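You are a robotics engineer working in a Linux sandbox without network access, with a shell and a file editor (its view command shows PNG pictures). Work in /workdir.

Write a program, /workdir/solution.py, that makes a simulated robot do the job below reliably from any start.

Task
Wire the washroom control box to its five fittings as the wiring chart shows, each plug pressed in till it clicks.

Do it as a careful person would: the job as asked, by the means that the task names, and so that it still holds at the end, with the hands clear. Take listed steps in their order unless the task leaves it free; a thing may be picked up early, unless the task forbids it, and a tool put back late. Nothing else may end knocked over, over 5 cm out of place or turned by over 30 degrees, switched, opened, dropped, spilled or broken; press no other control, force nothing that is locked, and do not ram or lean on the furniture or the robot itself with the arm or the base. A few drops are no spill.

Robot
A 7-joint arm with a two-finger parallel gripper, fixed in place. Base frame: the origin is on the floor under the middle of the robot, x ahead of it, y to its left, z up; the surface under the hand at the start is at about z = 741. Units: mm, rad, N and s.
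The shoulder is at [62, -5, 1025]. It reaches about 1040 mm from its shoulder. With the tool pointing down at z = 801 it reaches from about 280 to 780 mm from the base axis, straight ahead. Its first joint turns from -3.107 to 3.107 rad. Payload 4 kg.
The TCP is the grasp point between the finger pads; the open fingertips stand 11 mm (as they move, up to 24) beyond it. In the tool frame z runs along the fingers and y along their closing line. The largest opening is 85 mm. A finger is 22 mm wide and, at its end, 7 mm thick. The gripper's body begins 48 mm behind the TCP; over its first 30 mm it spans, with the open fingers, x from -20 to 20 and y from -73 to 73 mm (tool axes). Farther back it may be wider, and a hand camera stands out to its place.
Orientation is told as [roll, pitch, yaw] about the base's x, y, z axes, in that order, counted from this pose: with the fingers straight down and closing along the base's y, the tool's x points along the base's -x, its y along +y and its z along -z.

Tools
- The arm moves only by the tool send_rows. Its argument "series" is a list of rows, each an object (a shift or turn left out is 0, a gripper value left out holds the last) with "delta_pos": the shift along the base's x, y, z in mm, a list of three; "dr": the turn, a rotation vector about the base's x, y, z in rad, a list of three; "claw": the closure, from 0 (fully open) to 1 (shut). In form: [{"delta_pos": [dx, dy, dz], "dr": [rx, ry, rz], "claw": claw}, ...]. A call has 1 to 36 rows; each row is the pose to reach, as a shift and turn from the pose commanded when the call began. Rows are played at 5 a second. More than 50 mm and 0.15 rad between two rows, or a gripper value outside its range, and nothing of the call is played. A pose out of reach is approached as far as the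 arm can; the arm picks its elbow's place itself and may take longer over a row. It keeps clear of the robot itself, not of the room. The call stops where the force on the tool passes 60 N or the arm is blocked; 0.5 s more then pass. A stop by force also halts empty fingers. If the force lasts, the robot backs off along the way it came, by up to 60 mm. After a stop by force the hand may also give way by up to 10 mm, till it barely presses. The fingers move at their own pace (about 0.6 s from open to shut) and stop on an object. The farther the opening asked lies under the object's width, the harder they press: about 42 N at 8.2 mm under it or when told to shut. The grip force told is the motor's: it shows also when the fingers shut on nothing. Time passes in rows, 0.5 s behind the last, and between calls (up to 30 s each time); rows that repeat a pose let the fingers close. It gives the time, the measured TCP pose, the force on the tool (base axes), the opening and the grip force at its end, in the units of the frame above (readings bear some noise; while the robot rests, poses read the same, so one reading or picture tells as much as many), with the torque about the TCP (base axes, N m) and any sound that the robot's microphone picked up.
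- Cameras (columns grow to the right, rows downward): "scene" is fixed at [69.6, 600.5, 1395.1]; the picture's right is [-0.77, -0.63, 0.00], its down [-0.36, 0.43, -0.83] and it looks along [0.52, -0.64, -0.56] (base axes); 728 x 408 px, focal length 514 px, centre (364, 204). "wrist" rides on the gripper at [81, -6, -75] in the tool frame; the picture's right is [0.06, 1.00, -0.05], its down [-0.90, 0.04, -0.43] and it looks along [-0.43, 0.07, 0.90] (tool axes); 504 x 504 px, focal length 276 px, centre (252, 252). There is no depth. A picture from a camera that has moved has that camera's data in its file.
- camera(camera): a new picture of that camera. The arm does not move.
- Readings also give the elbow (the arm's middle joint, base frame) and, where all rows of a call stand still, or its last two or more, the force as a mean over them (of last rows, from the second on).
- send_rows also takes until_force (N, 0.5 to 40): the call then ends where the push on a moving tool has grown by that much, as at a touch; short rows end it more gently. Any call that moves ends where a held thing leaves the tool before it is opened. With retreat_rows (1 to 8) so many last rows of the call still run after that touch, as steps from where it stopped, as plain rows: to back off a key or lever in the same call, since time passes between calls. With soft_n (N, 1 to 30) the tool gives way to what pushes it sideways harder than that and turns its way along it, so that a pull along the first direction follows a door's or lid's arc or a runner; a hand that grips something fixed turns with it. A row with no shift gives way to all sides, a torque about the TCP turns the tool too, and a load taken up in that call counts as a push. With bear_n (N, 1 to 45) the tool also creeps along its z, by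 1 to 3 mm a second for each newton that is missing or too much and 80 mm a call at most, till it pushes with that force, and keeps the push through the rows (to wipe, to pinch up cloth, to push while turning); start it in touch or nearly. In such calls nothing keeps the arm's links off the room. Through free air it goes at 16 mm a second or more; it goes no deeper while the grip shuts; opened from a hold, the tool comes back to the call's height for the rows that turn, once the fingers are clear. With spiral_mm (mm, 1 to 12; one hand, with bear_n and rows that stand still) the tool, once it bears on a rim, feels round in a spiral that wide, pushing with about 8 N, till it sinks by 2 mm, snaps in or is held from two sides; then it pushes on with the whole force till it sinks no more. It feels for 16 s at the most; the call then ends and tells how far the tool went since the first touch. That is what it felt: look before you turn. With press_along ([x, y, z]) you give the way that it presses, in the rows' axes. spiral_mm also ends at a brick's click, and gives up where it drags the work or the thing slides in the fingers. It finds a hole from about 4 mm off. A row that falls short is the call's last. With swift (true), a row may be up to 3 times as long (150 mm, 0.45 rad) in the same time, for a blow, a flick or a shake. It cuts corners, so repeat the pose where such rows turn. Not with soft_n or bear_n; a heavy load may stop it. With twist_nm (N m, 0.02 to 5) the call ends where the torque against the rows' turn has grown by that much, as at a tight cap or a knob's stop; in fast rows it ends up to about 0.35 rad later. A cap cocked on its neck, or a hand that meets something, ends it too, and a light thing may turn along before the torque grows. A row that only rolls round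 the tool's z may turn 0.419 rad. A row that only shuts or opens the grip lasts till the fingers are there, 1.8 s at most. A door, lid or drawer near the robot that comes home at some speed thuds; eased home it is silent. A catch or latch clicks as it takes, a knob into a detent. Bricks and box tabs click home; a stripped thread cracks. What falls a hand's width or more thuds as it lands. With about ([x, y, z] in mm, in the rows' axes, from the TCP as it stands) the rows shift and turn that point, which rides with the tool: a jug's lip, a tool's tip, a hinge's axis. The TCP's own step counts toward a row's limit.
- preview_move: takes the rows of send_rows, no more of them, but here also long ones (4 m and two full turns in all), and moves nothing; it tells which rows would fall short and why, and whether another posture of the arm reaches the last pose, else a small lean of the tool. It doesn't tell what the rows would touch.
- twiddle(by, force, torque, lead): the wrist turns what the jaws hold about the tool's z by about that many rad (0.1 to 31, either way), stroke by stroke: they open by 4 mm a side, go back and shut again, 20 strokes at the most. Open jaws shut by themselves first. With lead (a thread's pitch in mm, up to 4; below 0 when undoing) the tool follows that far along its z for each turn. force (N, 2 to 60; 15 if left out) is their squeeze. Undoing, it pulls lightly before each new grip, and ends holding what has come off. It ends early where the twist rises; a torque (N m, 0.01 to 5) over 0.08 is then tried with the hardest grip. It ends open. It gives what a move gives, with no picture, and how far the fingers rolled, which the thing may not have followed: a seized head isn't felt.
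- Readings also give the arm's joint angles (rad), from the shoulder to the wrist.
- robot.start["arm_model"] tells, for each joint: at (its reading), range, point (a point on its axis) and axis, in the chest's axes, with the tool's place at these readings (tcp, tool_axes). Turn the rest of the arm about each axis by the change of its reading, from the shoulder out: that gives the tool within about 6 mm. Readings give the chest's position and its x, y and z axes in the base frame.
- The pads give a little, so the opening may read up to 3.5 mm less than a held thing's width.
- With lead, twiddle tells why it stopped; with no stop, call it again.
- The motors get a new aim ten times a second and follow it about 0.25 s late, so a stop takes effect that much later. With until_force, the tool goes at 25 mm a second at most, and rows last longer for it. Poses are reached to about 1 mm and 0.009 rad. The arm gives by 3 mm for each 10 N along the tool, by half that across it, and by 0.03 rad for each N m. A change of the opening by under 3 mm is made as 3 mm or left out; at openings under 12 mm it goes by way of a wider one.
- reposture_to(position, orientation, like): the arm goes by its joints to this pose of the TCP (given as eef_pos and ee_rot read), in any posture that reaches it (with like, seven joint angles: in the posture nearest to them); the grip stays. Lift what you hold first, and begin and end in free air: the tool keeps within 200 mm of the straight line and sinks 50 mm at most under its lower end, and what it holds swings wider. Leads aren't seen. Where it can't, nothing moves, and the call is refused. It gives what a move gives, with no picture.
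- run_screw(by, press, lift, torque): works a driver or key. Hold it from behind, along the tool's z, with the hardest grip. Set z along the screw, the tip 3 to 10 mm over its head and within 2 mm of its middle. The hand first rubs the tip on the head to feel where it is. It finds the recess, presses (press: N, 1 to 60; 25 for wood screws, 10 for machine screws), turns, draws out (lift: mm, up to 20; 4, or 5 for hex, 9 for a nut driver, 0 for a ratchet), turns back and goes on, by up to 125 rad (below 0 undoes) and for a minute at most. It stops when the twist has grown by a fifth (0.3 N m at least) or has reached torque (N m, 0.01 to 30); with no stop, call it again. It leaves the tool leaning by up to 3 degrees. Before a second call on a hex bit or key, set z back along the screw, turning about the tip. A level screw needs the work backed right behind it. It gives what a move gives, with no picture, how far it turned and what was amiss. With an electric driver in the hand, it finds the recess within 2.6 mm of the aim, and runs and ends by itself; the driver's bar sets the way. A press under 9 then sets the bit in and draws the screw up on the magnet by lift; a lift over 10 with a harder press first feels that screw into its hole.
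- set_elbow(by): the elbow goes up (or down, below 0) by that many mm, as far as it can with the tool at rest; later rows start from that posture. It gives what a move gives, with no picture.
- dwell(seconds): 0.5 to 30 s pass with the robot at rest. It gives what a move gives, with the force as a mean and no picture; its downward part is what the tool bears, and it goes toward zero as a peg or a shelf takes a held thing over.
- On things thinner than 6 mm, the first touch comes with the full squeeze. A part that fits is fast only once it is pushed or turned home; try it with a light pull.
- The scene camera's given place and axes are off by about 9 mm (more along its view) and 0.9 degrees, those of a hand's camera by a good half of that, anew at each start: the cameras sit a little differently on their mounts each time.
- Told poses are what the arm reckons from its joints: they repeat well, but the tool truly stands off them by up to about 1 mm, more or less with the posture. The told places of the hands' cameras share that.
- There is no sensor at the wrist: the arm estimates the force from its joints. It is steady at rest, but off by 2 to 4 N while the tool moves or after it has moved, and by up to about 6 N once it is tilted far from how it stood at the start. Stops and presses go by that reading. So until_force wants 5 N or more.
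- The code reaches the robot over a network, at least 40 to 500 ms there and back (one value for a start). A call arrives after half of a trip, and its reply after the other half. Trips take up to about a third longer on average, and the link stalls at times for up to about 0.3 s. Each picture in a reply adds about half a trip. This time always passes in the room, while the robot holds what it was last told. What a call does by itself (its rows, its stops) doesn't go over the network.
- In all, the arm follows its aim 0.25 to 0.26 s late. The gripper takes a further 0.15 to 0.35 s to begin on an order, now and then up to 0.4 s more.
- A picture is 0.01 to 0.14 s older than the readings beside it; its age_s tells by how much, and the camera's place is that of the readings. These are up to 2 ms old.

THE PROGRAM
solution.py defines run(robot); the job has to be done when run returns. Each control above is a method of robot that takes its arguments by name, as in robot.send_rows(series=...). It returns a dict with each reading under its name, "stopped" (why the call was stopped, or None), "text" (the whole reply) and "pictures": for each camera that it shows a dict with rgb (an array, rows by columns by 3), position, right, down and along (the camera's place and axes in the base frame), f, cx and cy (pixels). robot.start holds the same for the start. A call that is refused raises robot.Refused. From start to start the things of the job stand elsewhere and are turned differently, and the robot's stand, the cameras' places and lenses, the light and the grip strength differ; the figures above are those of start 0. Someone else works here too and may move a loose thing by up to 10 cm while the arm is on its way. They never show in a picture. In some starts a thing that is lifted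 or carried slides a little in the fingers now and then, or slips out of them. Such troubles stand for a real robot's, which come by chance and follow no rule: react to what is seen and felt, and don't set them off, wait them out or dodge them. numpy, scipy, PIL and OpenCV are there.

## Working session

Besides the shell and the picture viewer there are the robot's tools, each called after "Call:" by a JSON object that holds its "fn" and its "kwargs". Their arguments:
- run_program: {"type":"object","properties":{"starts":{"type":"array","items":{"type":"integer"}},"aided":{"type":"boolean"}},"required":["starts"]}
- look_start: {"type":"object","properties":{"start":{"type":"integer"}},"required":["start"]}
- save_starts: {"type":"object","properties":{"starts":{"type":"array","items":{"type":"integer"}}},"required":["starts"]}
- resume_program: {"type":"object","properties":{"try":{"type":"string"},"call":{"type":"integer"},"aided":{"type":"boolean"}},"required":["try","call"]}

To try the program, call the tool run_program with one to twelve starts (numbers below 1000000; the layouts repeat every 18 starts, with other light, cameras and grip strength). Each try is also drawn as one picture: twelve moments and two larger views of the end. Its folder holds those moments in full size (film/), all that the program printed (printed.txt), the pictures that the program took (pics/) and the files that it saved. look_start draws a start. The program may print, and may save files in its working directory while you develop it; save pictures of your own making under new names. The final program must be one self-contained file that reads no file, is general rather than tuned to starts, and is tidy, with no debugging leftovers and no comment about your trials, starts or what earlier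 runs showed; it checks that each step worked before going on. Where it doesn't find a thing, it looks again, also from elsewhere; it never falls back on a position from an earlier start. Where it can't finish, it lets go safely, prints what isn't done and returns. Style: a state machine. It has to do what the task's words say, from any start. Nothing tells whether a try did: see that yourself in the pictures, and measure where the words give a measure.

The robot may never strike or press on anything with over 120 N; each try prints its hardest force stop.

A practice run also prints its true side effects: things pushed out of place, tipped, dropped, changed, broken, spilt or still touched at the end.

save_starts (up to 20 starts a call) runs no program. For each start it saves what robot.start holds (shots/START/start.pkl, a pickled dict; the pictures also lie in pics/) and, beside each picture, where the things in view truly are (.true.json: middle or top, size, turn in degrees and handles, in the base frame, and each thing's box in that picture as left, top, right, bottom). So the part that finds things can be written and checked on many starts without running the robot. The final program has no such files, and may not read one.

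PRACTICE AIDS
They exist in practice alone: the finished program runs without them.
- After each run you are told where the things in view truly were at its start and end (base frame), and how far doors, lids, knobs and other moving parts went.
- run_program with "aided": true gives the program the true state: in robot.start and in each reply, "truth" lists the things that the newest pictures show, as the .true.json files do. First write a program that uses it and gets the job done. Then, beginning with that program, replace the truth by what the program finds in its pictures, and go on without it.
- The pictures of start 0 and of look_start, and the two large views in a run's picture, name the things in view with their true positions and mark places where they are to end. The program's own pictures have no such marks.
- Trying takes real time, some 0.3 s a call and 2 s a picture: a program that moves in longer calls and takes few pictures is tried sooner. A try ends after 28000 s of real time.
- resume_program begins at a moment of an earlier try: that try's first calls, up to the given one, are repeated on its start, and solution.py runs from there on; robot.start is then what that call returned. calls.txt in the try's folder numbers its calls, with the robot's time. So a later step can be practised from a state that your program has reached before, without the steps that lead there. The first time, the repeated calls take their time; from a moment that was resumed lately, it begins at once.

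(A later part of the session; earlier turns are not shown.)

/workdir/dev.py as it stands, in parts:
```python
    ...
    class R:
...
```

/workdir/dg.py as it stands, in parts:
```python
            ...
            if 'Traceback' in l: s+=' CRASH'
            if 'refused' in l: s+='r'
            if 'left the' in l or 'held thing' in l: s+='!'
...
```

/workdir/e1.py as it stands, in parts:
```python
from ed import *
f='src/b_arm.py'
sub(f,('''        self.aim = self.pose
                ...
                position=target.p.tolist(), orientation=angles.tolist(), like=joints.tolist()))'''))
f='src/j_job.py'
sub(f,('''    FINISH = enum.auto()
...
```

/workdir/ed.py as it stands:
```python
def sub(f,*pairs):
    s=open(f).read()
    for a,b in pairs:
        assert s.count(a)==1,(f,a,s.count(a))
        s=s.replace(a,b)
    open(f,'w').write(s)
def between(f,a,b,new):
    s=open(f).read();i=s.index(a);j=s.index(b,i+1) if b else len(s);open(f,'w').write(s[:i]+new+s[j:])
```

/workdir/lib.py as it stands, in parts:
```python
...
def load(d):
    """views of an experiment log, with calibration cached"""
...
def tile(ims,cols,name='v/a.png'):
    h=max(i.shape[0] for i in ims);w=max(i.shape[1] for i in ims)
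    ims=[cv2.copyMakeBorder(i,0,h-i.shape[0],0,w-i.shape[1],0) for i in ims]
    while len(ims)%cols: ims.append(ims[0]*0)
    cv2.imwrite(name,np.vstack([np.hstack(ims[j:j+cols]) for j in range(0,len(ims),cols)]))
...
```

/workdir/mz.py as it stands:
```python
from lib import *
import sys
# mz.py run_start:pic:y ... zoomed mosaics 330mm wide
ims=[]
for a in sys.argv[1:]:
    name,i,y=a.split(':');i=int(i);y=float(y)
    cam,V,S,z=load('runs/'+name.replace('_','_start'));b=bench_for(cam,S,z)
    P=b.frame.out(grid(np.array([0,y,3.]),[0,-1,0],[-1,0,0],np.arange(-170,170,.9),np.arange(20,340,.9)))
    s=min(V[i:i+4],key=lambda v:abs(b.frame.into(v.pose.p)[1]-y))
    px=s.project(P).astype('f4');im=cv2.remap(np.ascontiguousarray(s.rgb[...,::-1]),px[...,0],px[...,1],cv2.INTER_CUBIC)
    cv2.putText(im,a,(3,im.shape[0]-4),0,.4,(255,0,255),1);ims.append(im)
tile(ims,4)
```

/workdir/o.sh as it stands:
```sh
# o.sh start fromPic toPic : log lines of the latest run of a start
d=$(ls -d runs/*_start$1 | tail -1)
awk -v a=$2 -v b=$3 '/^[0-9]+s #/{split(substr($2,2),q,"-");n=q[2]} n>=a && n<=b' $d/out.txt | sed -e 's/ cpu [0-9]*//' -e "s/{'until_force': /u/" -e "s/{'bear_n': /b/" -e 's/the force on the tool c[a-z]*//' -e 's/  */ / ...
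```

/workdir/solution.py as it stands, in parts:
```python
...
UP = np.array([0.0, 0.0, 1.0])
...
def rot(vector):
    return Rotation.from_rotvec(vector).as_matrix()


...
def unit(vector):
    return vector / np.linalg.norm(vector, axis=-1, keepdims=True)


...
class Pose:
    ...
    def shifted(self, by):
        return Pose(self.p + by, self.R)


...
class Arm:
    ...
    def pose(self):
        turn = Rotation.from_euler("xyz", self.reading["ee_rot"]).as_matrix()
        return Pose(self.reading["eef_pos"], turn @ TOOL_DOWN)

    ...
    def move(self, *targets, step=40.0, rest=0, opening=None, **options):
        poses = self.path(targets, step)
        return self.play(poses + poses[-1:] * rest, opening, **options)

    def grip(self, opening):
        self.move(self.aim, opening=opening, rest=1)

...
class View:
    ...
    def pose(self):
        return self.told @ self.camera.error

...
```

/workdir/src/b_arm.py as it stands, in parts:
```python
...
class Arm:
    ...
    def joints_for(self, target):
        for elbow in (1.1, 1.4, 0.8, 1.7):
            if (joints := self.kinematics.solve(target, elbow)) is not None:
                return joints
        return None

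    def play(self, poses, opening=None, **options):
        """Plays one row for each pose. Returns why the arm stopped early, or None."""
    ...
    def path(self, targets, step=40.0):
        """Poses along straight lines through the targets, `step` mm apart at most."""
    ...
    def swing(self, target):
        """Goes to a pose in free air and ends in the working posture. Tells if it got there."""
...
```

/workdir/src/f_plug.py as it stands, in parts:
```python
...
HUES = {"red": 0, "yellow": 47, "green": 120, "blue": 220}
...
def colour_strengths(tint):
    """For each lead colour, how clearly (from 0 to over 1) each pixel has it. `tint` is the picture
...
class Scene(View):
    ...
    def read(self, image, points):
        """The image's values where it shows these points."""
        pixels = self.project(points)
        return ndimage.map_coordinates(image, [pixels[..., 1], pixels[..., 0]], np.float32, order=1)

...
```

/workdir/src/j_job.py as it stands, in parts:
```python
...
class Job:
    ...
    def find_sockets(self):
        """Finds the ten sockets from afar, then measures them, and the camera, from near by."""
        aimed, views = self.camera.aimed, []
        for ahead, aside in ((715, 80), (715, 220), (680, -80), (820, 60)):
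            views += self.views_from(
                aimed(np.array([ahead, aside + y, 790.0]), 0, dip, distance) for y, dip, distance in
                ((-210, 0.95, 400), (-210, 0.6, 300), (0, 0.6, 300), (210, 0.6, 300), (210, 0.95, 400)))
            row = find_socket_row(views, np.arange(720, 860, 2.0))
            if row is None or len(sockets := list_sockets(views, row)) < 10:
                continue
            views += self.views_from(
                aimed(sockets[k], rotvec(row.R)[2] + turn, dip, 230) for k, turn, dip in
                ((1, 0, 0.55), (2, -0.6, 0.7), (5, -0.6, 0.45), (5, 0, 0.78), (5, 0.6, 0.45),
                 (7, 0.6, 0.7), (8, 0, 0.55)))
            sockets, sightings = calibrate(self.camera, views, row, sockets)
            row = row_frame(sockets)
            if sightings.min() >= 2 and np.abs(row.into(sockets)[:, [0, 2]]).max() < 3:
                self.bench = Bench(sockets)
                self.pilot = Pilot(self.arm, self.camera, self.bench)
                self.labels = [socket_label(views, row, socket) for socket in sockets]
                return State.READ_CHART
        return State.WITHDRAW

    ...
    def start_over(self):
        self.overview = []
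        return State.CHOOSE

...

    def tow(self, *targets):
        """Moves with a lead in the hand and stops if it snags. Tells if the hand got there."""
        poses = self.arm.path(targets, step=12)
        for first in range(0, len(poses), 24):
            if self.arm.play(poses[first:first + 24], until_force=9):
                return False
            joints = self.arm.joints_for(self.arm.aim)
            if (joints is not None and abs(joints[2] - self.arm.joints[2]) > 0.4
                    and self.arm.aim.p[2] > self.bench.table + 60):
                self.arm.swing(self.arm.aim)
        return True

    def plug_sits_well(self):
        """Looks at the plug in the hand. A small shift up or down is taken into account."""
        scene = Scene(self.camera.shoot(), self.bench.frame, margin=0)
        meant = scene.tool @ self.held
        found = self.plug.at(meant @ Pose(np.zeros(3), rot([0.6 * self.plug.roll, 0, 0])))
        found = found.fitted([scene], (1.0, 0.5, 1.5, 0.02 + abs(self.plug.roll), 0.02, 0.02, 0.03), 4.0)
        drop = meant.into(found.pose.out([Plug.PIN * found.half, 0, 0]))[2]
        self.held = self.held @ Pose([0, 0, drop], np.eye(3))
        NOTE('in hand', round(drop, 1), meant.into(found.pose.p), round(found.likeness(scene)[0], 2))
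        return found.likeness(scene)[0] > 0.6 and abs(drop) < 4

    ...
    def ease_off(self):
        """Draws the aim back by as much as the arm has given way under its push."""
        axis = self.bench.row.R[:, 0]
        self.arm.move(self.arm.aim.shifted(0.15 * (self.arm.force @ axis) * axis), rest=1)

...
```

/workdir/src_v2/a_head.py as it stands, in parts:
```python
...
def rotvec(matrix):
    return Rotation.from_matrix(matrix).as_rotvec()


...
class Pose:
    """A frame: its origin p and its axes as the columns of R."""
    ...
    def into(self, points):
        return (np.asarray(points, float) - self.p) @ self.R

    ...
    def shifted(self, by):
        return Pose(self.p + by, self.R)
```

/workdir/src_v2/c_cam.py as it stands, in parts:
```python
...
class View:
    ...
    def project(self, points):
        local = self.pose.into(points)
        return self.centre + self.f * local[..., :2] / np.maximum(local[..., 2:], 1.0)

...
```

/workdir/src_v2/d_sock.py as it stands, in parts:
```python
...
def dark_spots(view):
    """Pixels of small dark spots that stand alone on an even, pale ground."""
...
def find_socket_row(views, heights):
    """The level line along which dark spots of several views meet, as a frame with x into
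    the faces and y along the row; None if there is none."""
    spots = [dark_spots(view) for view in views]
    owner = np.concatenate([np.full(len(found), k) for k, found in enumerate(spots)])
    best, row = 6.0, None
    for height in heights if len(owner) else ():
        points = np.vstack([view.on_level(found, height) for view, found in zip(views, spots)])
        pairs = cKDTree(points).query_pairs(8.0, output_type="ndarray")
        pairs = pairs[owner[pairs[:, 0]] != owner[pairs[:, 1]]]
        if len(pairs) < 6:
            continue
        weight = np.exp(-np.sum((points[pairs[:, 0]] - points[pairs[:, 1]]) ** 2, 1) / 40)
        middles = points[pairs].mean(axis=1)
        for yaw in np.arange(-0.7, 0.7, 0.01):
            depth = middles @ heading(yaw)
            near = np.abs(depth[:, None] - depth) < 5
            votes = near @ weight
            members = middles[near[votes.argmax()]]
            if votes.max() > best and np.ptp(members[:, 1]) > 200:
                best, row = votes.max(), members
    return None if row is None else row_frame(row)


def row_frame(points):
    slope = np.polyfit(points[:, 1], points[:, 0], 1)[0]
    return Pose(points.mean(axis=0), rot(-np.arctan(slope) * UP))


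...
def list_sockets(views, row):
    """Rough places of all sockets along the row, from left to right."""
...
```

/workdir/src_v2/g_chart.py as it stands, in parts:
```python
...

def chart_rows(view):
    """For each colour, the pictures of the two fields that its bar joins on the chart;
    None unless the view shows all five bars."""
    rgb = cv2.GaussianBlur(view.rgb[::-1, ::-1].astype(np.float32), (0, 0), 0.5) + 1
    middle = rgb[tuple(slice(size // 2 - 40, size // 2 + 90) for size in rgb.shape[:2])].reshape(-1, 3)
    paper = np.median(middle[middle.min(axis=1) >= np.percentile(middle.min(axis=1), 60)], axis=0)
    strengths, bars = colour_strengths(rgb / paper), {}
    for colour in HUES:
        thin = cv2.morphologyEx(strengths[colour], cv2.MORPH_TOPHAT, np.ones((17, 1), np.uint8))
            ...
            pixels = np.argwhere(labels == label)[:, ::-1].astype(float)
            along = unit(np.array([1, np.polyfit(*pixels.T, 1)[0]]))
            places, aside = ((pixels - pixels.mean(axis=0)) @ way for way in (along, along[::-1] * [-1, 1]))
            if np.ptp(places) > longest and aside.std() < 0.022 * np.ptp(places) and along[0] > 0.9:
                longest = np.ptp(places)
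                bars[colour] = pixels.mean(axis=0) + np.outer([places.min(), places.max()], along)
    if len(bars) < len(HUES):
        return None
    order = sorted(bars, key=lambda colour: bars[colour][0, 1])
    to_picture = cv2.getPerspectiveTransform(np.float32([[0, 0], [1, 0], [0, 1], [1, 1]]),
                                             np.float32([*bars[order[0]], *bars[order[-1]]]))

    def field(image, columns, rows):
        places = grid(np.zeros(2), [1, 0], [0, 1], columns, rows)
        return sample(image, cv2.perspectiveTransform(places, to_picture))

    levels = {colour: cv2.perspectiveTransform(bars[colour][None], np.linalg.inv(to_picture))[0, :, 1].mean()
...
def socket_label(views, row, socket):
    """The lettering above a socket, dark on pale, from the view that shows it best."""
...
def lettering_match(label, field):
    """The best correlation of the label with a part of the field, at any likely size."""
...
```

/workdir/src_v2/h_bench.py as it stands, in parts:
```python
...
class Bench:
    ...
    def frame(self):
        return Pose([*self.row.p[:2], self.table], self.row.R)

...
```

Call:
{"fn": "run_program", "kwargs": {"starts": [92,63,64,51,42,52,41,44], "aided": true}}

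```text
start 92: the program ran to its end; ended at 1063 s after 411 calls; force stops 0; side effects: none; picture: runs/021_start92/film.png
truly, at the start (base frame, mm): red lead middle [504.0, 288.0, 751.0]; red plug middle [599.0, 320.0, 756.0], turned -107.0 degrees; red plug middle [630.0, 198.0, 756.0], turned -117.0 degrees; green lead middle [411.0, -215.0, 751.0]; green plug middle [479.0, -100.0, 756.0], turned -30.0 degrees; green plug middle [476.0, -157.0, 756.0], turned -30.0 degrees; black lead middle [513.0, 56.0, 751.0]; black plug middle [627.0, 87.0, 756.0], turned -91.0 degrees; black plug middle [626.0, 23.0, 756.0], turned -90.0 degrees; blue lead middle [547.0, 457.0, 751.0]; blue plug middle [635.0, 456.0, 756.0], turned -123.0 degrees; blue plug middle [673.0, 405.0, 756.0], turned -99.0 degrees; yellow lead middle [542.0, -16.0, 752.0]; yellow plug middle [614.0, -40.0, 756.0], turned -123.0 degrees; yellow plug middle [594.0, -155.0, 756.0], turned -123.0 degrees
truly, at the end (base frame, mm): red lead middle [600.0, 304.0, 788.0]; red plug middle [687.0, 146.0, 795.0], turned -93.0 degrees; red plug middle [699.0, 431.0, 795.0], turned 88.0 degrees; green lead middle [578.0, 160.0, 781.0]; green plug middle [685.0, 111.0, 795.0], turned 87.0 degrees; green plug middle [691.0, 232.0, 795.0], turned -92.0 degrees; black lead middle [593.0, 190.0, 775.0]; black plug middle [684.0, 76.0, 795.0], turned 87.0 degrees; black plug middle [695.0, 331.0, 795.0], turned -92.0 degrees; blue lead middle [573.0, -61.0, 769.0]; blue plug middle [683.0, 41.0, 795.0], turned -92.0 degrees; blue plug middle [673.0, -181.0, 795.0], turned -92.0 degrees; yellow lead middle [602.0, -1.0, 771.0]; yellow plug middle [678.0, -78.0, 795.0], turned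 -93.0 degrees; yellow plug middle [681.0, 6.0, 795.0], turned -91.0 degrees

start 63: the program ran to its end; ended at 1199 s after 462 calls; force stops 0; side effects: none; picture: runs/021_start63/film.png
truly, at the start (base frame, mm): red lead middle [524.0, 366.0, 752.0]; red plug middle [652.0, 361.0, 755.0], turned -90.0 degrees; red plug middle [609.0, 291.0, 755.0], turned -114.0 degrees; green lead middle [411.0, -126.0, 751.0]; green plug middle [526.0, -119.0, 755.0], turned -101.0 degrees; green plug middle [519.0, -135.0, 755.0], turned -86.0 degrees; black lead middle [534.0, 155.0, 751.0]; black plug middle [629.0, 138.0, 755.0], turned -130.0 degrees; black plug middle [630.0, 50.0, 755.0], turned -126.0 degrees; blue lead middle [467.0, 458.0, 751.0]; blue plug middle [547.0, 460.0, 755.0], turned -101.0 degrees; blue plug middle [593.0, 417.0, 756.0], turned -128.0 degrees; yellow lead middle [511.0, -35.0, 751.0]; yellow plug middle [634.0, -44.0, 755.0], turned -97.0 degrees; yellow plug middle [607.0, -87.0, 755.0], turned -95.0 degrees
truly, at the end (base frame, mm): red lead middle [628.0, 311.0, 786.0]; red plug middle [714.0, 154.0, 794.0], turned -92.0 degrees; red plug middle [725.0, 438.0, 794.0], turned 88.0 degrees; green lead middle [625.0, 175.0, 770.0]; green plug middle [712.0, 119.0, 794.0], turned -92.0 degrees; green plug middle [717.0, 239.0, 794.0], turned -92.0 degrees; black lead middle [617.0, 220.0, 766.0]; black plug middle [721.0, 338.0, 794.0], turned -92.0 degrees; black plug middle [711.0, 84.0, 794.0], turned -93.0 degrees; blue lead middle [607.0, -84.0, 781.0]; blue plug middle [701.0, -174.0, 794.0], turned 88.0 degrees; blue plug middle [710.0, 48.0, 794.0], turned -92.0 degrees; yellow lead middle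 [597.0, -8.0, 768.0]; yellow plug middle [708.0, 13.0, 794.0], turned -92.0 degrees; yellow plug middle [705.0, -71.0, 794.0], turned -92.0 degrees

start 64: the program ran to its end; ended at 1228 s after 445 calls; force stops 0; side effects: none; picture: runs/021_start64/film.png
truly, at the start (base frame, mm): red lead middle [508.0, 174.0, 739.0]; red plug middle [647.0, 215.0, 743.0], turned -93.0 degrees; red plug middle [598.0, 137.0, 743.0], turned -80.0 degrees; green lead middle [506.0, -302.0, 739.0]; green plug middle [635.0, -257.0, 743.0], turned -78.0 degrees; green plug middle [604.0, -325.0, 743.0], turned -81.0 degrees; black lead middle [543.0, -20.0, 739.0]; black plug middle [619.0, -30.0, 748.0], turned -136.0 degrees; black plug middle [668.0, -39.0, 743.0], turned -85.0 degrees; blue lead middle [585.0, 400.0, 739.0]; blue plug middle [722.0, 476.0, 743.0], turned -75.0 degrees; blue plug middle [675.0, 318.0, 743.0], turned -94.0 degrees; yellow lead middle [445.0, -42.0, 739.0]; yellow plug middle [548.0, -29.0, 744.0], turned -129.0 degrees; yellow plug middle [563.0, -113.0, 743.0], turned -117.0 degrees
truly, at the end (base frame, mm): red lead middle [622.0, 238.0, 755.0]; red plug middle [727.0, 371.0, 784.0], turned -93.0 degrees; red plug middle [707.0, 91.0, 784.0], turned -95.0 degrees; green lead middle [598.0, 100.0, 772.0]; green plug middle [704.0, 54.0, 784.0], turned 86.0 degrees; green plug middle [713.0, 173.0, 783.0], turned -94.0 degrees; black lead middle [619.0, 135.0, 771.0]; black plug middle [701.0, 17.0, 784.0], turned -64.0 degrees; black plug middle [720.0, 271.0, 784.0], turned -94.0 degrees; blue lead middle [586.0, -141.0, 767.0]; blue plug middle [682.0, -240.0, 784.0], turned 86.0 degrees; blue plug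 middle [699.0, -19.0, 784.0], turned -94.0 degrees; yellow lead middle [581.0, -107.0, 756.0]; yellow plug middle [696.0, -56.0, 784.0], turned -94.0 degrees; yellow plug middle [690.0, -137.0, 784.0], turned -94.0 degrees

start 51: the program ran to its end; ended at 1202 s after 423 calls; force stops 0; side effects: none; picture: runs/021_start51/film.png
truly, at the start (base frame, mm): red lead middle [540.0, 208.0, 740.0]; red plug middle [641.0, 323.0, 744.0], turned -40.0 degrees; red plug middle [630.0, 213.0, 744.0], turned -59.0 degrees; green lead middle [544.0, -256.0, 739.0]; green plug middle [632.0, -187.0, 744.0], turned -81.0 degrees; green plug middle [685.0, -283.0, 744.0], turned -68.0 degrees; black lead middle [475.0, 78.0, 739.0]; black plug middle [567.0, 85.0, 744.0], turned -95.0 degrees; black plug middle [603.0, 34.0, 744.0], turned -103.0 degrees; blue lead middle [504.0, 330.0, 741.0]; blue plug middle [617.0, 423.0, 744.0], turned -58.0 degrees; blue plug middle [591.0, 304.0, 744.0], turned -103.0 degrees; yellow lead middle [528.0, -113.0, 739.0]; yellow plug middle [600.0, -90.0, 744.0], turned -76.0 degrees; yellow plug middle [671.0, -120.0, 744.0], turned -105.0 degrees
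truly, at the end (base frame, mm): red lead middle [579.0, 229.0, 755.0]; red plug middle [659.0, 382.0, 783.0], turned -85.0 degrees; red plug middle [684.0, 100.0, 783.0], turned -86.0 degrees; green lead middle [591.0, 112.0, 760.0]; green plug middle [687.0, 64.0, 783.0], turned -85.0 degrees; green plug middle [676.0, 184.0, 783.0], turned -84.0 degrees; black lead middle [582.0, 150.0, 754.0]; black plug middle [668.0, 283.0, 783.0], turned -84.0 degrees; black plug middle [690.0, 29.0, 783.0], turned -85.0 degrees; blue lead middle [604.0, -133.0, 752.0]; blue plug middle [693.0, -6.0, 783.0], turned -85.0 degrees; blue plug middle [712.0, -228.0, 783.0], turned -86.0 degrees; yellow lead middle [611.0, -104.0, 760.0]; yellow plug middle [703.0, -125.0, 783.0], turned -85.0 degrees; yellow plug middle [696.0, -42.0, 783.0], turned -85.0 degrees

start 42: the program ran to its end; ended at 1149 s after 416 calls; force stops 0; side effects: none; picture: runs/021_start42/film.png
truly, at the start (base frame, mm): red lead middle [508.0, 98.0, 738.0]; red plug middle [582.0, 191.0, 742.0], turned -54.0 degrees; red plug middle [619.0, 139.0, 742.0], turned -54.0 degrees; green lead middle [532.0, -337.0, 737.0]; green plug middle [603.0, -250.0, 742.0], turned -62.0 degrees; green plug middle [637.0, -288.0, 742.0], turned -44.0 degrees; black lead middle [470.0, 11.0, 738.0]; black plug middle [588.0, 28.0, 742.0], turned -100.0 degrees; black plug middle [577.0, -36.0, 742.0], turned -97.0 degrees; blue lead middle [381.0, 343.0, 737.0]; blue plug middle [484.0, 411.0, 742.0], turned -76.0 degrees; blue plug middle [499.0, 323.0, 742.0], turned -66.0 degrees; yellow lead middle [508.0, -127.0, 738.0]; yellow plug middle [623.0, -61.0, 742.0], turned -68.0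 degrees; yellow plug middle [621.0, -181.0, 742.0], turned -78.0 degrees
truly, at the end (base frame, mm): red lead middle [567.0, 239.0, 759.0]; red plug middle [671.0, 94.0, 781.0], turned -86.0 degrees; red plug middle [649.0, 378.0, 781.0], turned 95.0 degrees; green lead middle [558.0, 119.0, 756.0]; green plug middle [664.0, 180.0, 781.0], turned -86.0 degrees; green plug middle [673.0, 59.0, 781.0], turned -85.0 degrees; black lead middle [569.0, 159.0, 762.0]; black plug middle [676.0, 24.0, 781.0], turned -86.0 degrees; black plug middle [656.0, 278.0, 781.0], turned 95.0 degrees; blue lead middle [582.0, -123.0, 755.0]; blue plug middle [679.0, -10.0, 781.0], turned -85.0 degrees; blue plug middle [696.0, -233.0, 781.0], turned -86.0 degrees; yellow lead middle [595.0, -105.0, 757.0]; yellow plug middle [688.0, -130.0, 781.0], turned -86.0 degrees; yellow plug middle [682.0, -45.0, 781.0], turned -85.0 degrees

start 52: the program ran to its end; ended at 1433 s after 514 calls; force stops 0; side effects: none; picture: runs/021_start52/film.png
truly, at the start (base frame, mm): red lead middle [455.0, 243.0, 736.0]; red plug middle [539.0, 303.0, 738.0], turned -89.0 degrees; red plug middle [593.0, 211.0, 739.0], turned -99.0 degrees; green lead middle [417.0, -200.0, 734.0]; green plug middle [457.0, -58.0, 738.0], turned -2.0 degrees; green plug middle [498.0, -162.0, 738.0], turned -11.0 degrees; black lead middle [494.0, 130.0, 737.0]; black plug middle [579.0, 158.0, 739.0], turned -95.0 degrees; black plug middle [627.0, 113.0, 738.0], turned -120.0 degrees; blue lead middle [533.0, 487.0, 733.0]; blue plug middle [661.0, 473.0, 738.0], turned -111.0 degrees; blue plug middle [603.0, 400.0, 738.0], turned -141.0 degrees; yellow lead middle [503.0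, 85.0, 733.0]; yellow plug middle [626.0, 61.0, 738.0], turned -89.0 degrees; yellow plug middle [579.0, 3.0, 738.0], turned -143.0 degrees
truly, at the end (base frame, mm): red lead middle [589.0, 313.0, 750.0]; red plug middle [689.0, 454.0, 778.0], turned -93.0 degrees; red plug middle [675.0, 173.0, 778.0], turned -94.0 degrees; green lead middle [574.0, 218.0, 776.0]; green plug middle [673.0, 136.0, 778.0], turned -93.0 degrees; green plug middle [679.0, 256.0, 778.0], turned 29.0 degrees; black lead middle [599.0, 258.0, 752.0]; black plug middle [671.0, 100.0, 778.0], turned -93.0 degrees; black plug middle [684.0, 354.0, 778.0], turned 88.0 degrees; blue lead middle [560.0, -48.0, 762.0]; blue plug middle [658.0, -157.0, 778.0], turned 86.0 degrees; blue plug middle [668.0, 63.0, 778.0], turned -92.0 degrees; yellow lead middle [554.0, -20.0, 754.0]; yellow plug middle [668.0, 27.0, 778.0], turned -93.0 degrees; yellow plug middle [663.0, -55.0, 777.0], turned -93.0 degrees

start 41: the program ran to its end; ended at 1154 s after 448 calls; force stops 0; side effects: none; picture: runs/021_start41/film.png
truly, at the start (base frame, mm): red lead middle [552.0, 157.0, 748.0]; red plug middle [666.0, 233.0, 752.0], turned -62.0 degrees; red plug middle [654.0, 154.0, 752.0], turned -60.0 degrees; green lead middle [531.0, -201.0, 749.0]; green plug middle [598.0, -181.0, 752.0], turned -115.0 degrees; green plug middle [681.0, -259.0, 752.0], turned -108.0 degrees; black lead middle [490.0, 89.0, 747.0]; black plug middle [608.0, 100.0, 752.0], turned -101.0 degrees; black plug middle [597.0, 37.0, 752.0], turned -100.0 degrees; blue lead middle [523.0, 389.0, 747.0]; blue plug middle [644.0, 410.0, 752.0], turned -97.0 degrees; blue plug middle [627.0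, 362.0, 752.0], turned -79.0 degrees; yellow lead middle [497.0, -98.0, 747.0]; yellow plug middle [570.0, -5.0, 752.0], turned -63.0 degrees; yellow plug middle [616.0, -72.0, 752.0], turned -50.0 degrees
truly, at the end (base frame, mm): red lead middle [622.0, 262.0, 781.0]; red plug middle [696.0, 112.0, 791.0], turned 91.0 degrees; red plug middle [679.0, 394.0, 792.0], turned -36.0 degrees; green lead middle [608.0, 108.0, 771.0]; green plug middle [699.0, 75.0, 791.0], turned -86.0 degrees; green plug middle [692.0, 195.0, 791.0], turned -86.0 degrees; black lead middle [601.0, 182.0, 770.0]; black plug middle [701.0, 40.0, 791.0], turned -87.0 degrees; black plug middle [685.0, 294.0, 791.0], turned 94.0 degrees; blue lead middle [606.0, -112.0, 765.0]; blue plug middle [704.0, 4.0, 791.0], turned -86.0 degrees; blue plug middle [718.0, -218.0, 791.0], turned -87.0 degrees; yellow lead middle [613.0, -65.0, 767.0]; yellow plug middle [711.0, -115.0, 791.0], turned -87.0 degrees; yellow plug middle [706.0, -32.0, 790.0], turned -86.0 degrees

start 44: the program ran to its end; ended at 1354 s after 481 calls; force stops 0; side effects: none; picture: runs/021_start44/film.png
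truly, at the start (base frame, mm): red lead middle [452.0, 293.0, 752.0]; red plug middle [537.0, 242.0, 754.0], turned -140.0 degrees; red plug middle [525.0, 201.0, 754.0], turned -127.0 degrees; green lead middle [543.0, -365.0, 749.0]; green plug middle [661.0, -309.0, 754.0], turned -89.0 degrees; green plug middle [654.0, -386.0, 754.0], turned -68.0 degrees; black lead middle [511.0, -2.0, 749.0]; black plug middle [584.0, 60.0, 754.0], turned -50.0 degrees; black plug middle [656.0, 3.0, 754.0], turned -88.0 degrees; blue lead middle [515.0, 398.0, 749.0]; blue plug middle [641.0, 405.0, 754.0], turned -57.0 degrees; blue plug middle [595.0, 363.0, 754.0], turned -63.0 degrees; yellow lead middle [528.0, -125.0, 749.0]; yellow plug middle [633.0, -28.0, 754.0], turned -61.0 degrees; yellow plug middle [647.0, -153.0, 754.0], turned -86.0 degrees
truly, at the end (base frame, mm): red lead middle [571.0, 235.0, 771.0]; red plug middle [653.0, 377.0, 796.0], turned -84.0 degrees; red plug middle [677.0, 102.0, 796.0], turned -86.0 degrees; green lead middle [561.0, 118.0, 768.0]; green plug middle [670.0, 179.0, 796.0], turned -85.0 degrees; green plug middle [680.0, 63.0, 796.0], turned -85.0 degrees; black lead middle [567.0, 146.0, 769.0]; black plug middle [661.0, 277.0, 796.0], turned -83.0 degrees; black plug middle [683.0, 24.0, 796.0], turned -86.0 degrees; blue lead middle [595.0, -151.0, 772.0]; blue plug middle [706.0, -233.0, 796.0], turned 95.0 degrees; blue plug middle [687.0, -15.0, 796.0], turned -85.0 degrees; yellow lead middle [598.0, -105.0, 768.0]; yellow plug middle [697.0, -131.0, 795.0], turned -85.0 degrees; yellow plug middle [691.0, -54.0, 796.0], turned -85.0 degrees
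```

```bash
cd /workdir && python3 dg.py 021
```

```text
021_start41 1154s  yel7#18:Hs+sp+ bla5#32:Hs+ bla1#41:Ls+ blu6#58:Hs+s+ red3#76:Hs+ red0#85:s+ gre4#94:Hsp+sp+ CHECK
021_start42 1149s  bla5#17:Hsp+ bla1#22:s+ red3#31:~Hsp+ red0#40:s+ gre4#49:Hsp+s+ yel7#67:Hs+ yel8#76:s+ blu6#85:Hs+ blu9#94:s+ CHECK
021_start44 1354s  yel7#23:Hs+ yel8#28:s+ bla5#37:Hs+s+ blu6#55:Hs+ blu9#64:s+ red3#73:L^L~Hs+ red0#98:s+ gre4#107:Hs+s+ CHECK
021_start51 1202s  blu6#17:Hsp+ blu9#22:s+ bla5#31:Hs+sp+ red3#49:Hs+ red0#58:s+ gre4#67:Hs+s+ yel7#85:Hs+ yel8#94:rs+ CHECK
021_start52 1433s  blu6#18:Hs+ blu9#23:sp+ bla5#32:Hs+ bla1#41:s+ red3#50:~rrHrrrs+ red0#59:Ls+ gre4#76:~Hsp+ gre2#85:~s+ yel7#94:^hr^h^Hs+~s+ CHECK
021_start63 1199s  bla5#17:Hsp+s+ gre4#31:LHs+s+ yel7#57:Hsp+ yel8#66:sp+ blu6#75:Hs+ blu9#84:sp+ red3#93:LHsp+ red0#110:s+ CHECK
021_start64 1228s  red3#18:Hs+ red0#23:s+ bla5#32:Hsp+s+ yel7#50:Hs+s+ gre4#68:~Hs+xrsp+ blu6#94:~Hsp+ blu9#103:sp+ CHECK
021_start92 1063s  bla5#17:Hs+s+ gre4#31:Hs+s+ yel7#49:Hs+ yel8#58:s+ blu6#67:Hs+ blu9#76:s+ red3#85:Hs+ red0#94:s+ CHECK
```

```bash
cd /workdir && head -3 runs/021_start44/out.txt | cut -c1-60; grep -h -E "read_chart|find_sockets" runs/0{17,19,20,21}_*/out.txt | awk '{print $2,$5}' | sort | uniq -c; sh o.sh 52 98 120 150 | sed 's/| true.*GRASP/G/;s/| true.*//' | grep -v -E "take_up|pick>" | head -18; grep -h refused runs/021*/out.txt | cut -c40-150 | awk 'NR%2==1'; python3 mz.py 021_52:13:-60 021_52:94:-60 021_52:102:-60 021_52:110:-60
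```

```text
75s #0-17 cpu 4 find_sockets>READ_CHART [667.2 378.1 795.2] 
86s #17-19 cpu 3 read_chart>FEEL_TABLE {'red': [3, 0], 'gree
     . rows {'until_force': 6} t 115.7 F [1.7 1.6 1.7] open 
     29 #0-12 find_sockets>READ_CHART
      1 #0-17 find_sockets>READ_CHART
     23 #12-13 read_chart>FEEL_TABLE
      6 #12-14 read_chart>FEEL_TABLE
      1 #17-19 read_chart>FEEL_TABLE
1068s #94-98 choose>INSPECT yellow->7 [-101.3 -136.5 8.7] yaw -54 slope 0.8 roll 3
1087s #98-101 inspect>PICK [-100.2 -137.3 7.4] yaw -53 slope 0.0 roll 0 G True open 21 at [-6. -0. 0.1
 . u9} t 1115.6 F [-3.4 1.9 -2.2] open 14.8  row 16: 
1116s #102-102 lift_clear>LAY_DOWN 
 . refused it found no way there; nothing [-0.2 0.5 -0.2 2.3 2.6 0.3 0.5] [ 0.8 0.7 1.1 2.4 1.2 -0.7 1.8]
1150s #102-106 lay_down>INSPECT yellow->7 [-159.3 -147.8 9.8] yaw -3 slope 0.6 roll 0
1166s #106-109 inspect>PICK [-154.6 -148.6 7.9] yaw -4 slope -2.6 roll 0 G True open 25 at [-1. -0. -2
 . u9} t 1186.6 F [ 1.9 2.8 -4.6] open 14.8  row 6: 
1187s #110-110 lift_clear>LAY_DOWN 
 . u9} t 1189.9 F [ 0.8 1.3 -2.8] open 14.8  row 7: 
1214s #110-114 lay_down>INSPECT yellow->7 [-163.6 -113.1 8.4] yaw -3 slope -0.6 roll 0
1231s #114-117 inspect>PICK [-159.1 -113.8 7.4] yaw 3 slope 0.0 roll 0 G True open 25 at [-1. 0. -2.4] l
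1270s #118-118 lift_clear>PAY_OUT 
 : landing 8 [-160. -80. 0.] 67.0 455.42582117598886
1288s #118-118 pay_out>CARRY 
 : in hand 0.0 [0. 0.3 0. ] 1.0
1299s #118-119 carry>INSERT 
 . u7} t 1306.4 F [-0.8 -0.1 -3.6] open 14.8  row 10: [ 3.1 0. -1. ]
othing [-0.5  0.6 -0.1  2.   2.1 -0.2  1.5] [ 0.3  0.9  1.1  2.   1.5 -1.   1.8]
othing [ 0.3  0.3 -0.5  0.9  0.3  1.8  2.5] [ 1.2  0.3  1.1  0.9  2.9 -1.8 -0.3]
othing [ 1.   0.7 -0.3  0.6  1.1  1.4  2. ] [ 1.4  0.8  1.4  0.7  2.8 -1.2 -0.7]
othing [-0.2  0.5 -0.2  2.3  2.6  0.3  0.5] [ 0.8  0.7  1.1  2.4  1.2 -0.7  1.8]
```

View /workdir/v/a.png

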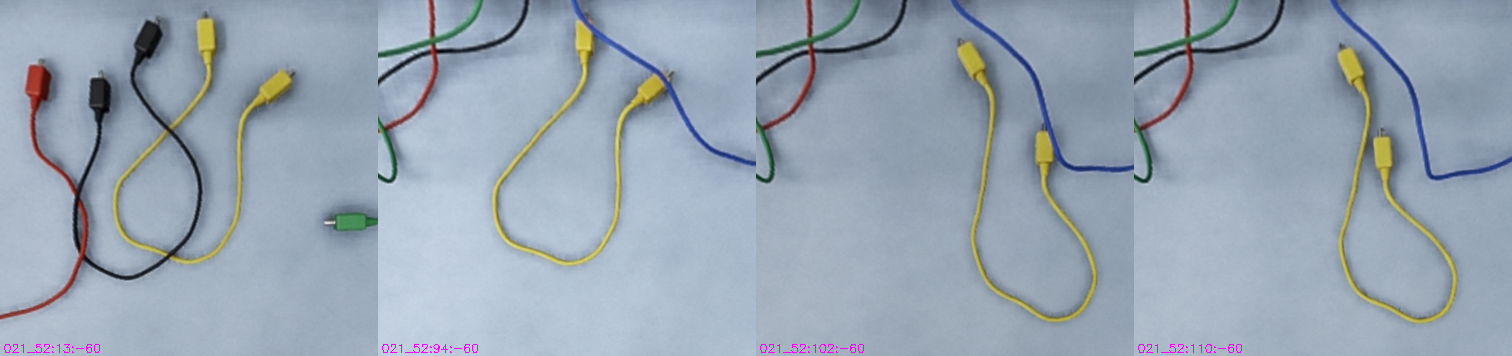

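```bash
cd /workdir && python3 - <<'E'
from ed import *
between('src/j_job.py','    def tow(self','    def plug_sits_well','''    def tow(self, *targets):
        """Moves with a lead in the hand, and gives up where it snags twice. Tells if the hand got there."""
        arm, snags = self.arm, []
        poses = arm.path(targets, step=12)
        while poses:
            if arm.play(poses[:18], until_force=9):
                if arm.opening < 1 or any(arm.aim.distance(snag) < 40 for snag in snags):
                    return False
                snags.append(arm.aim)
                poses = arm.path(poses[np.argmin([arm.aim.distance(pose) for pose in poses[:18]]):], step=12)
            else:
                poses = poses[18:]
            if arm.aim.p[2] > self.bench.table + 60:
                arm.regain_posture()
        return True

''')
sub('src/a_head.py',('''        return Pose(self.p + by, self.R)
''','''        return Pose(self.p + by, self.R)

    def distance(self, other):
        """How far apart two poses are, with a turn of 1 rad counted as 100 mm."""
        return np.linalg.norm(self.p - other.p) + 100 * np.linalg.norm(rotvec(self.R @ other.R.T))
'''))
s=open('src/b_arm.py').read().rstrip('\n')+'''

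    def regain_posture(self):
        """Swings the elbow out again if it has drifted in the course of the rows."""
        joints = self.joints_for(self.aim)
        if joints is not None and abs(joints[2] - self.joints[2]) > 0.4:
            self.swing(self.aim)

'''
open('src/b_arm.py','w').write(s)
E
cat > t5.py <<'E'
from lib import *
import sys,multiprocessing as mp
cv2.setNumThreads(1)
def f(d):
    cam,V,S,z=load(d);row=row_frame(S);W=[v for v in V if v.tag=='find_sockets']
    labels=[socket_label(W,row,s) for s in S];o=''
    for v in V:
        if v.tag=='read_chart':
            rows=chart_rows(v)
            if rows is None: o+=' None';continue
            m=np.array([[lettering_match(l,f) for l in labels] for F in rows.values() for f in F])
            e,s=linear_sum_assignment(m,maximize=True);best=m[e,s].sum();alt=0
            for i in e:
                m2=m.copy();m2[i,s[i]]=-9;alt=max(alt,m2[linear_sum_assignment(m2,maximize=True)].sum())
            o+=f' {m[e,s].min():.2f}@{s[m[e,s].argmin()]}/{best-alt:.2f}'
    cam.error=Pose(np.zeros(3),np.eye(3));r=find_socket_row(W[:5],np.arange(720,860,2.))
    return d[10:]+o+(' norow' if r is None else '' if len(list_sockets(W[:5],r))==10 else f' n={len(list_sockets(W[:5],r))} {r.into(S)[[0,-1]]}')
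if __name__=='__main__':
    print('; '.join(mp.Pool(2).map(f,glob.glob('runs/01[79]_start*')+glob.glob('runs/02[01]_start*'))))
E
python3 t5.py
```

```text
tart27 0.90@1/0.33; tart54 0.91@1/0.31; tart25 0.91@2/0.41; tart28 None 0.93@2/0.40; tart30 None 0.91@1/0.38; tart22 0.90@1/0.37; tart23 0.94@0/0.36; tart19 0.94@2/0.35; tart32 0.92@2/0.41; tart33 0.89@1/0.35; tart83 0.91@3/0.41; tart26 0.92@2/0.38; tart21 0.92@2/0.41; tart31 0.89@1/0.36; tart34 0.91@1/0.30; tart24 None 0.91@1/0.23; tart56 0.93@1/0.33; tart35 0.91@1/0.39; tart92 0.88@0/0.33; tart51 0.91@1/0.33; tart44 None 0.91@1/0.25 norow; tart46 0.90@1/0.37; tart41 None 0.91@1/0.34; tart64 None 0.92@1/0.29; tart56 0.91@1/0.29; tart74 0.91@0/0.31; tart42 0.92@0/0.41; tart45 0.91@1/0.35; tart63 0.91@1/0.34; tart52 None 0.90@1/0.33
```

```bash
cd /workdir && cat > t6.py <<'E'
from lib import *
ims=[]
for d,i in(('019_start28',12),('019_start30',12),('021_start52',12)):
    cam,V,S,z=load('runs/'+d);v=V[i]
    rgb = cv2.GaussianBlur(v.rgb[::-1, ::-1].astype(np.float32), (0, 0), 0.5) + 1
    middle = rgb[tuple(slice(size // 2 - 40, size // 2 + 90) for size in rgb.shape[:2])].reshape(-1, 3)
    paper = np.median(middle[middle.min(axis=1) >= np.percentile(middle.min(axis=1), 60)], axis=0)
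    st=colour_strengths(rgb/paper);im=v.rgb[::-1,::-1,::-1].copy()
    for c in HUES: im[cv2.morphologyEx(st[c], cv2.MORPH_TOPHAT, np.ones((17, 1), np.uint8))>.4]=(255,0,255)
    ims.append(im[110:390,100:410])
cam,V,S,z=load('runs/021_start44');cam.error=Pose(np.zeros(3),np.eye(3))
for d in sorted(glob.glob('runs/021_start*')+glob.glob('runs/019_start*')):
    cam,W,S2,z=load(d)
    print(d[-2:],[int((np.linalg.norm(dark_spots(v)[:,None]-v.project(S2),axis=2)<3).sum()) for v in W[:5]],sum(len(dark_spots(v)) for v in W[:5]),end='; ')
ims.append(V[2].rgb[::-1,::-1,::-1][110:390,40:470].copy());tile(ims,4)
E
python3 t6.py
```

```text
22 [8, 8, 7, 3, 4] 35; 24 [0, 7, 7, 5, 0] 19; 27 [5, 6, 8, 6, 6] 34; 28 [8, 7, 8, 5, 7] 47; 30 [5, 8, 8, 4, 6] 33; 33 [6, 7, 7, 4, 1] 25; 34 [1, 4, 7, 5, 1] 20; 54 [0, 7, 7, 4, 0] 19; 56 [0, 6, 7, 6, 0] 19; 83 [7, 6, 7, 6, 7] 48; 41 [0, 7, 8, 6, 0] 22; 42 [8, 7, 7, 4, 2] 33; 44 [0, 7, 7, 4, 0] 18; 51 [6, 7, 7, 4, 1] 28; 52 [0, 7, 8, 7, 0] 24; 63 [1, 7, 8, 7, 4] 30; 64 [0, 8, 8, 4, 0] 20; 92 [1, 6, 7, 5, 5] 24; 
```

View /workdir/v/a.png

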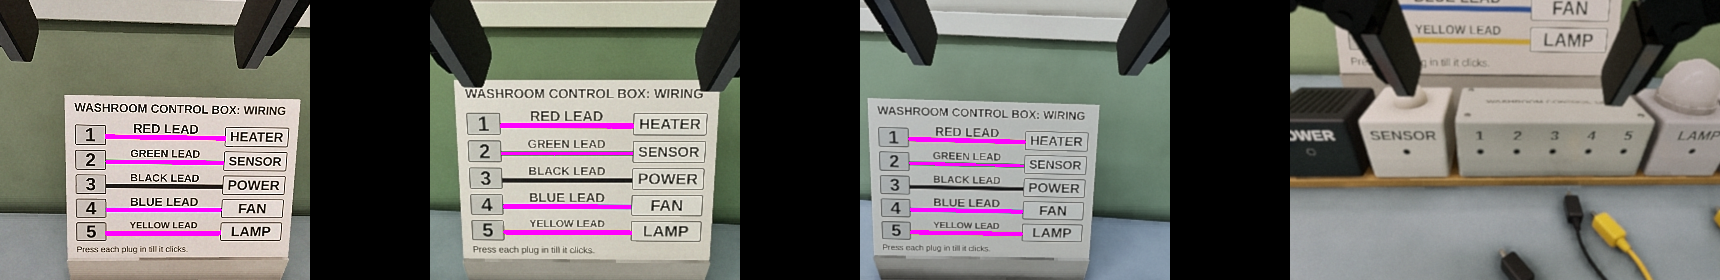

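```bash
cd /workdir && cat > t6.py <<'E'
from lib import *
import sys
def tr(frame,ev,arg):
    if frame.f_code.co_name!='chart_rows': return
    def g(frame,ev,arg):
        if ev=='return': L=frame.f_locals;print({k:v.round().astype(int).ravel().tolist() for k,v in L['bars'].items()},L.get('pitch'),np.max(L.get('darkness',0)))
        return g
    return g
for d,i in(('019_start28',12),('019_start30',12),('021_start52',12),('021_start41',12),('019_start24',12)):
    cam,V,S,z=load('runs/'+d);sys.settrace(tr);chart_rows(V[i]);sys.settrace(None)
E
python3 t6.py
```

```text
{'red': [205, 246, 325, 248], 'yellow': [189, 502, 329, 501], 'green': [205, 271, 323, 272], 'blue': [206, 320, 321, 320]} 0.11184354905782604 0.93860453
{'red': [170, 235, 303, 235], 'yellow': [0, 488, 161, 503], 'green': [171, 263, 302, 263], 'blue': [173, 316, 300, 316]} 0.13172156564369594 0.7925966
{'red': [148, 249, 265, 252], 'yellow': [198, 481, 320, 492], 'green': [149, 273, 263, 275], 'blue': [150, 319, 262, 321]} 0.1043899942336992 0.92498446
{'red': [140, 247, 264, 241], 'yellow': [201, 484, 332, 480], 'green': [143, 273, 264, 267], 'blue': [147, 322, 266, 316]} 0.11180483138513703 0.93141073
{'red': [129, 271, 242, 258], 'yellow': [214, 493, 344, 484], 'green': [134, 294, 244, 281], 'blue': [141, 338, 249, 326]} 0.11244510894928497 0.86886317
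```

```bash
cd /workdir && python3 - <<'E'
from ed import *
between('src/g_chart.py','def chart_rows(view):','    order = sorted','''def level_bars(strength):
    """The two ends of each thin, straight, about level bar in a picture of one colour's strength."""
    thin = cv2.morphologyEx(strength, cv2.MORPH_TOPHAT, np.ones((17, 1), np.uint8))
    labels, _ = ndimage.label(thin > 0.4)
    bars = []
    for label in np.flatnonzero(np.bincount(labels.ravel()) > 150)[1:]:
        pixels = np.argwhere(labels == label)[:, ::-1].astype(float)
        if np.ptp(pixels[:, 0]) > 55:
            middle, along = pixels.mean(axis=0), unit(np.array([1, np.polyfit(*pixels.T, 1)[0]]))
            places, aside = ((pixels - middle) @ way for way in (along, along[::-1] * [-1, 1]))
            if aside.std() < 0.022 * np.ptp(places) and along[0] > 0.9:
                bars.append(middle + np.outer([places.min(), places.max()], along))
    return bars


def chart_rows(view):
    """For each colour, the pictures of the two fields that its bar joins on the chart;
    None unless the view shows all five bars."""
    rgb = cv2.GaussianBlur(view.rgb[::-1, ::-1].astype(np.float32), (0, 0), 0.5) + 1
    middle = rgb[tuple(slice(size // 2 - 40, size // 2 + 90) for size in rgb.shape[:2])].reshape(-1, 3)
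    paper = np.median(middle[middle.min(axis=1) >= np.percentile(middle.min(axis=1), 60)], axis=0)
    strengths = colour_strengths(rgb / paper)
    groups = list(itertools.product(*(level_bars(strengths[colour]) for colour in HUES)))
    if not groups:
        return None
    bars = dict(zip(HUES, min(groups, key=lambda group: np.ptp(group, axis=0).sum())))
''')
sub('src/d_sock.py',('best, row = 6.0, None','best, row = 5.0, None'))
sub('src/j_job.py',('((-210, 0.95, 400), (-210, 0.6, 300), (0, 0.6, 300), (210, 0.6, 300), (210, 0.95, 400)))','''((-210, 0.95, 400), (-240, 0.6, 300), (-80, 0.6, 300), (80, 0.6, 300), (240, 0.6, 300),
                 (210, 0.95, 400)))'''))
E
python3 t5.py | tr ';' '\n' | grep -c None
cat > exp8.py <<'E'

_Job=Job
class Job(_Job):
    def __init__(self,robot):
        super().__init__(robot);self.rng=np.random.default_rng(int(robot.start['pictures']['wrist']['rgb'].sum())%100000)
        self.n=0;self.slips=set(self.rng.choice(np.arange(1,36),4,replace=False));self.c=0;self.slides=set(self.rng.choice(10,2,replace=False));self.r=0;self.half_out=self.rng.integers(2,10);self.boom=self.rng.integers(1,10)
    def tow(self,*targets):
        self.n+=1
        if self.n in self.slips:
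            P=self.arm.path(targets,step=12);super().tow(*P[:self.rng.integers(len(P)//2,len(P))+1])
            NOTE('INJECT held thing slips at',self.bench.frame.into(self.arm.pose.p))
            self.arm.grip(30);self.arm.grip(0);return False
        return super().tow(*targets)
    def carry(self):
        self.c+=1
        if self.c in self.slides:
            d=self.rng.uniform(-1,1,3)*[5,3,.25];NOTE('INJECT slide',d*[1,1,57])
            self.held=self.held@Pose([d[0],0,d[1]],rot([0,d[2],0]))
        s=super().carry()
        if self.c==self.boom: raise ValueError('injected')
        return s
    def release(self):
        self.r+=1
        if self.r!=self.half_out: return super().release()
        arm,axis=self.arm,self.bench.row.R[:,0]
        self.ease_off();p=self.pressed_at[self.socket]=arm.pose
        for k in range(8):
            arm.move(arm.aim.shifted(-2*axis))
            if (p.p-arm.pose.p)@axis>4: break
        NOTE('INJECT half out',self.socket,(p.p-arm.pose.p)@axis)
        arm.grip(2*self.bench.half+9);arm.move(arm.aim.shifted(70*UP-16*axis),step=20)
        self.bench.seated.add(self.socket);self.misses,self.since_click=[],0
        return self.start_over()
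E
cat src/*.py exp8.py dev.py > solution.py && python3 -c "import solution"; sed -i "s/            if 'refused' in l/            if 'INJECT slide' in l: s+='<sl>'\n            if 'INJECT half' in l: s+='<half>'\n            if 'refused' in l/" dg.py
```

```text
0
```

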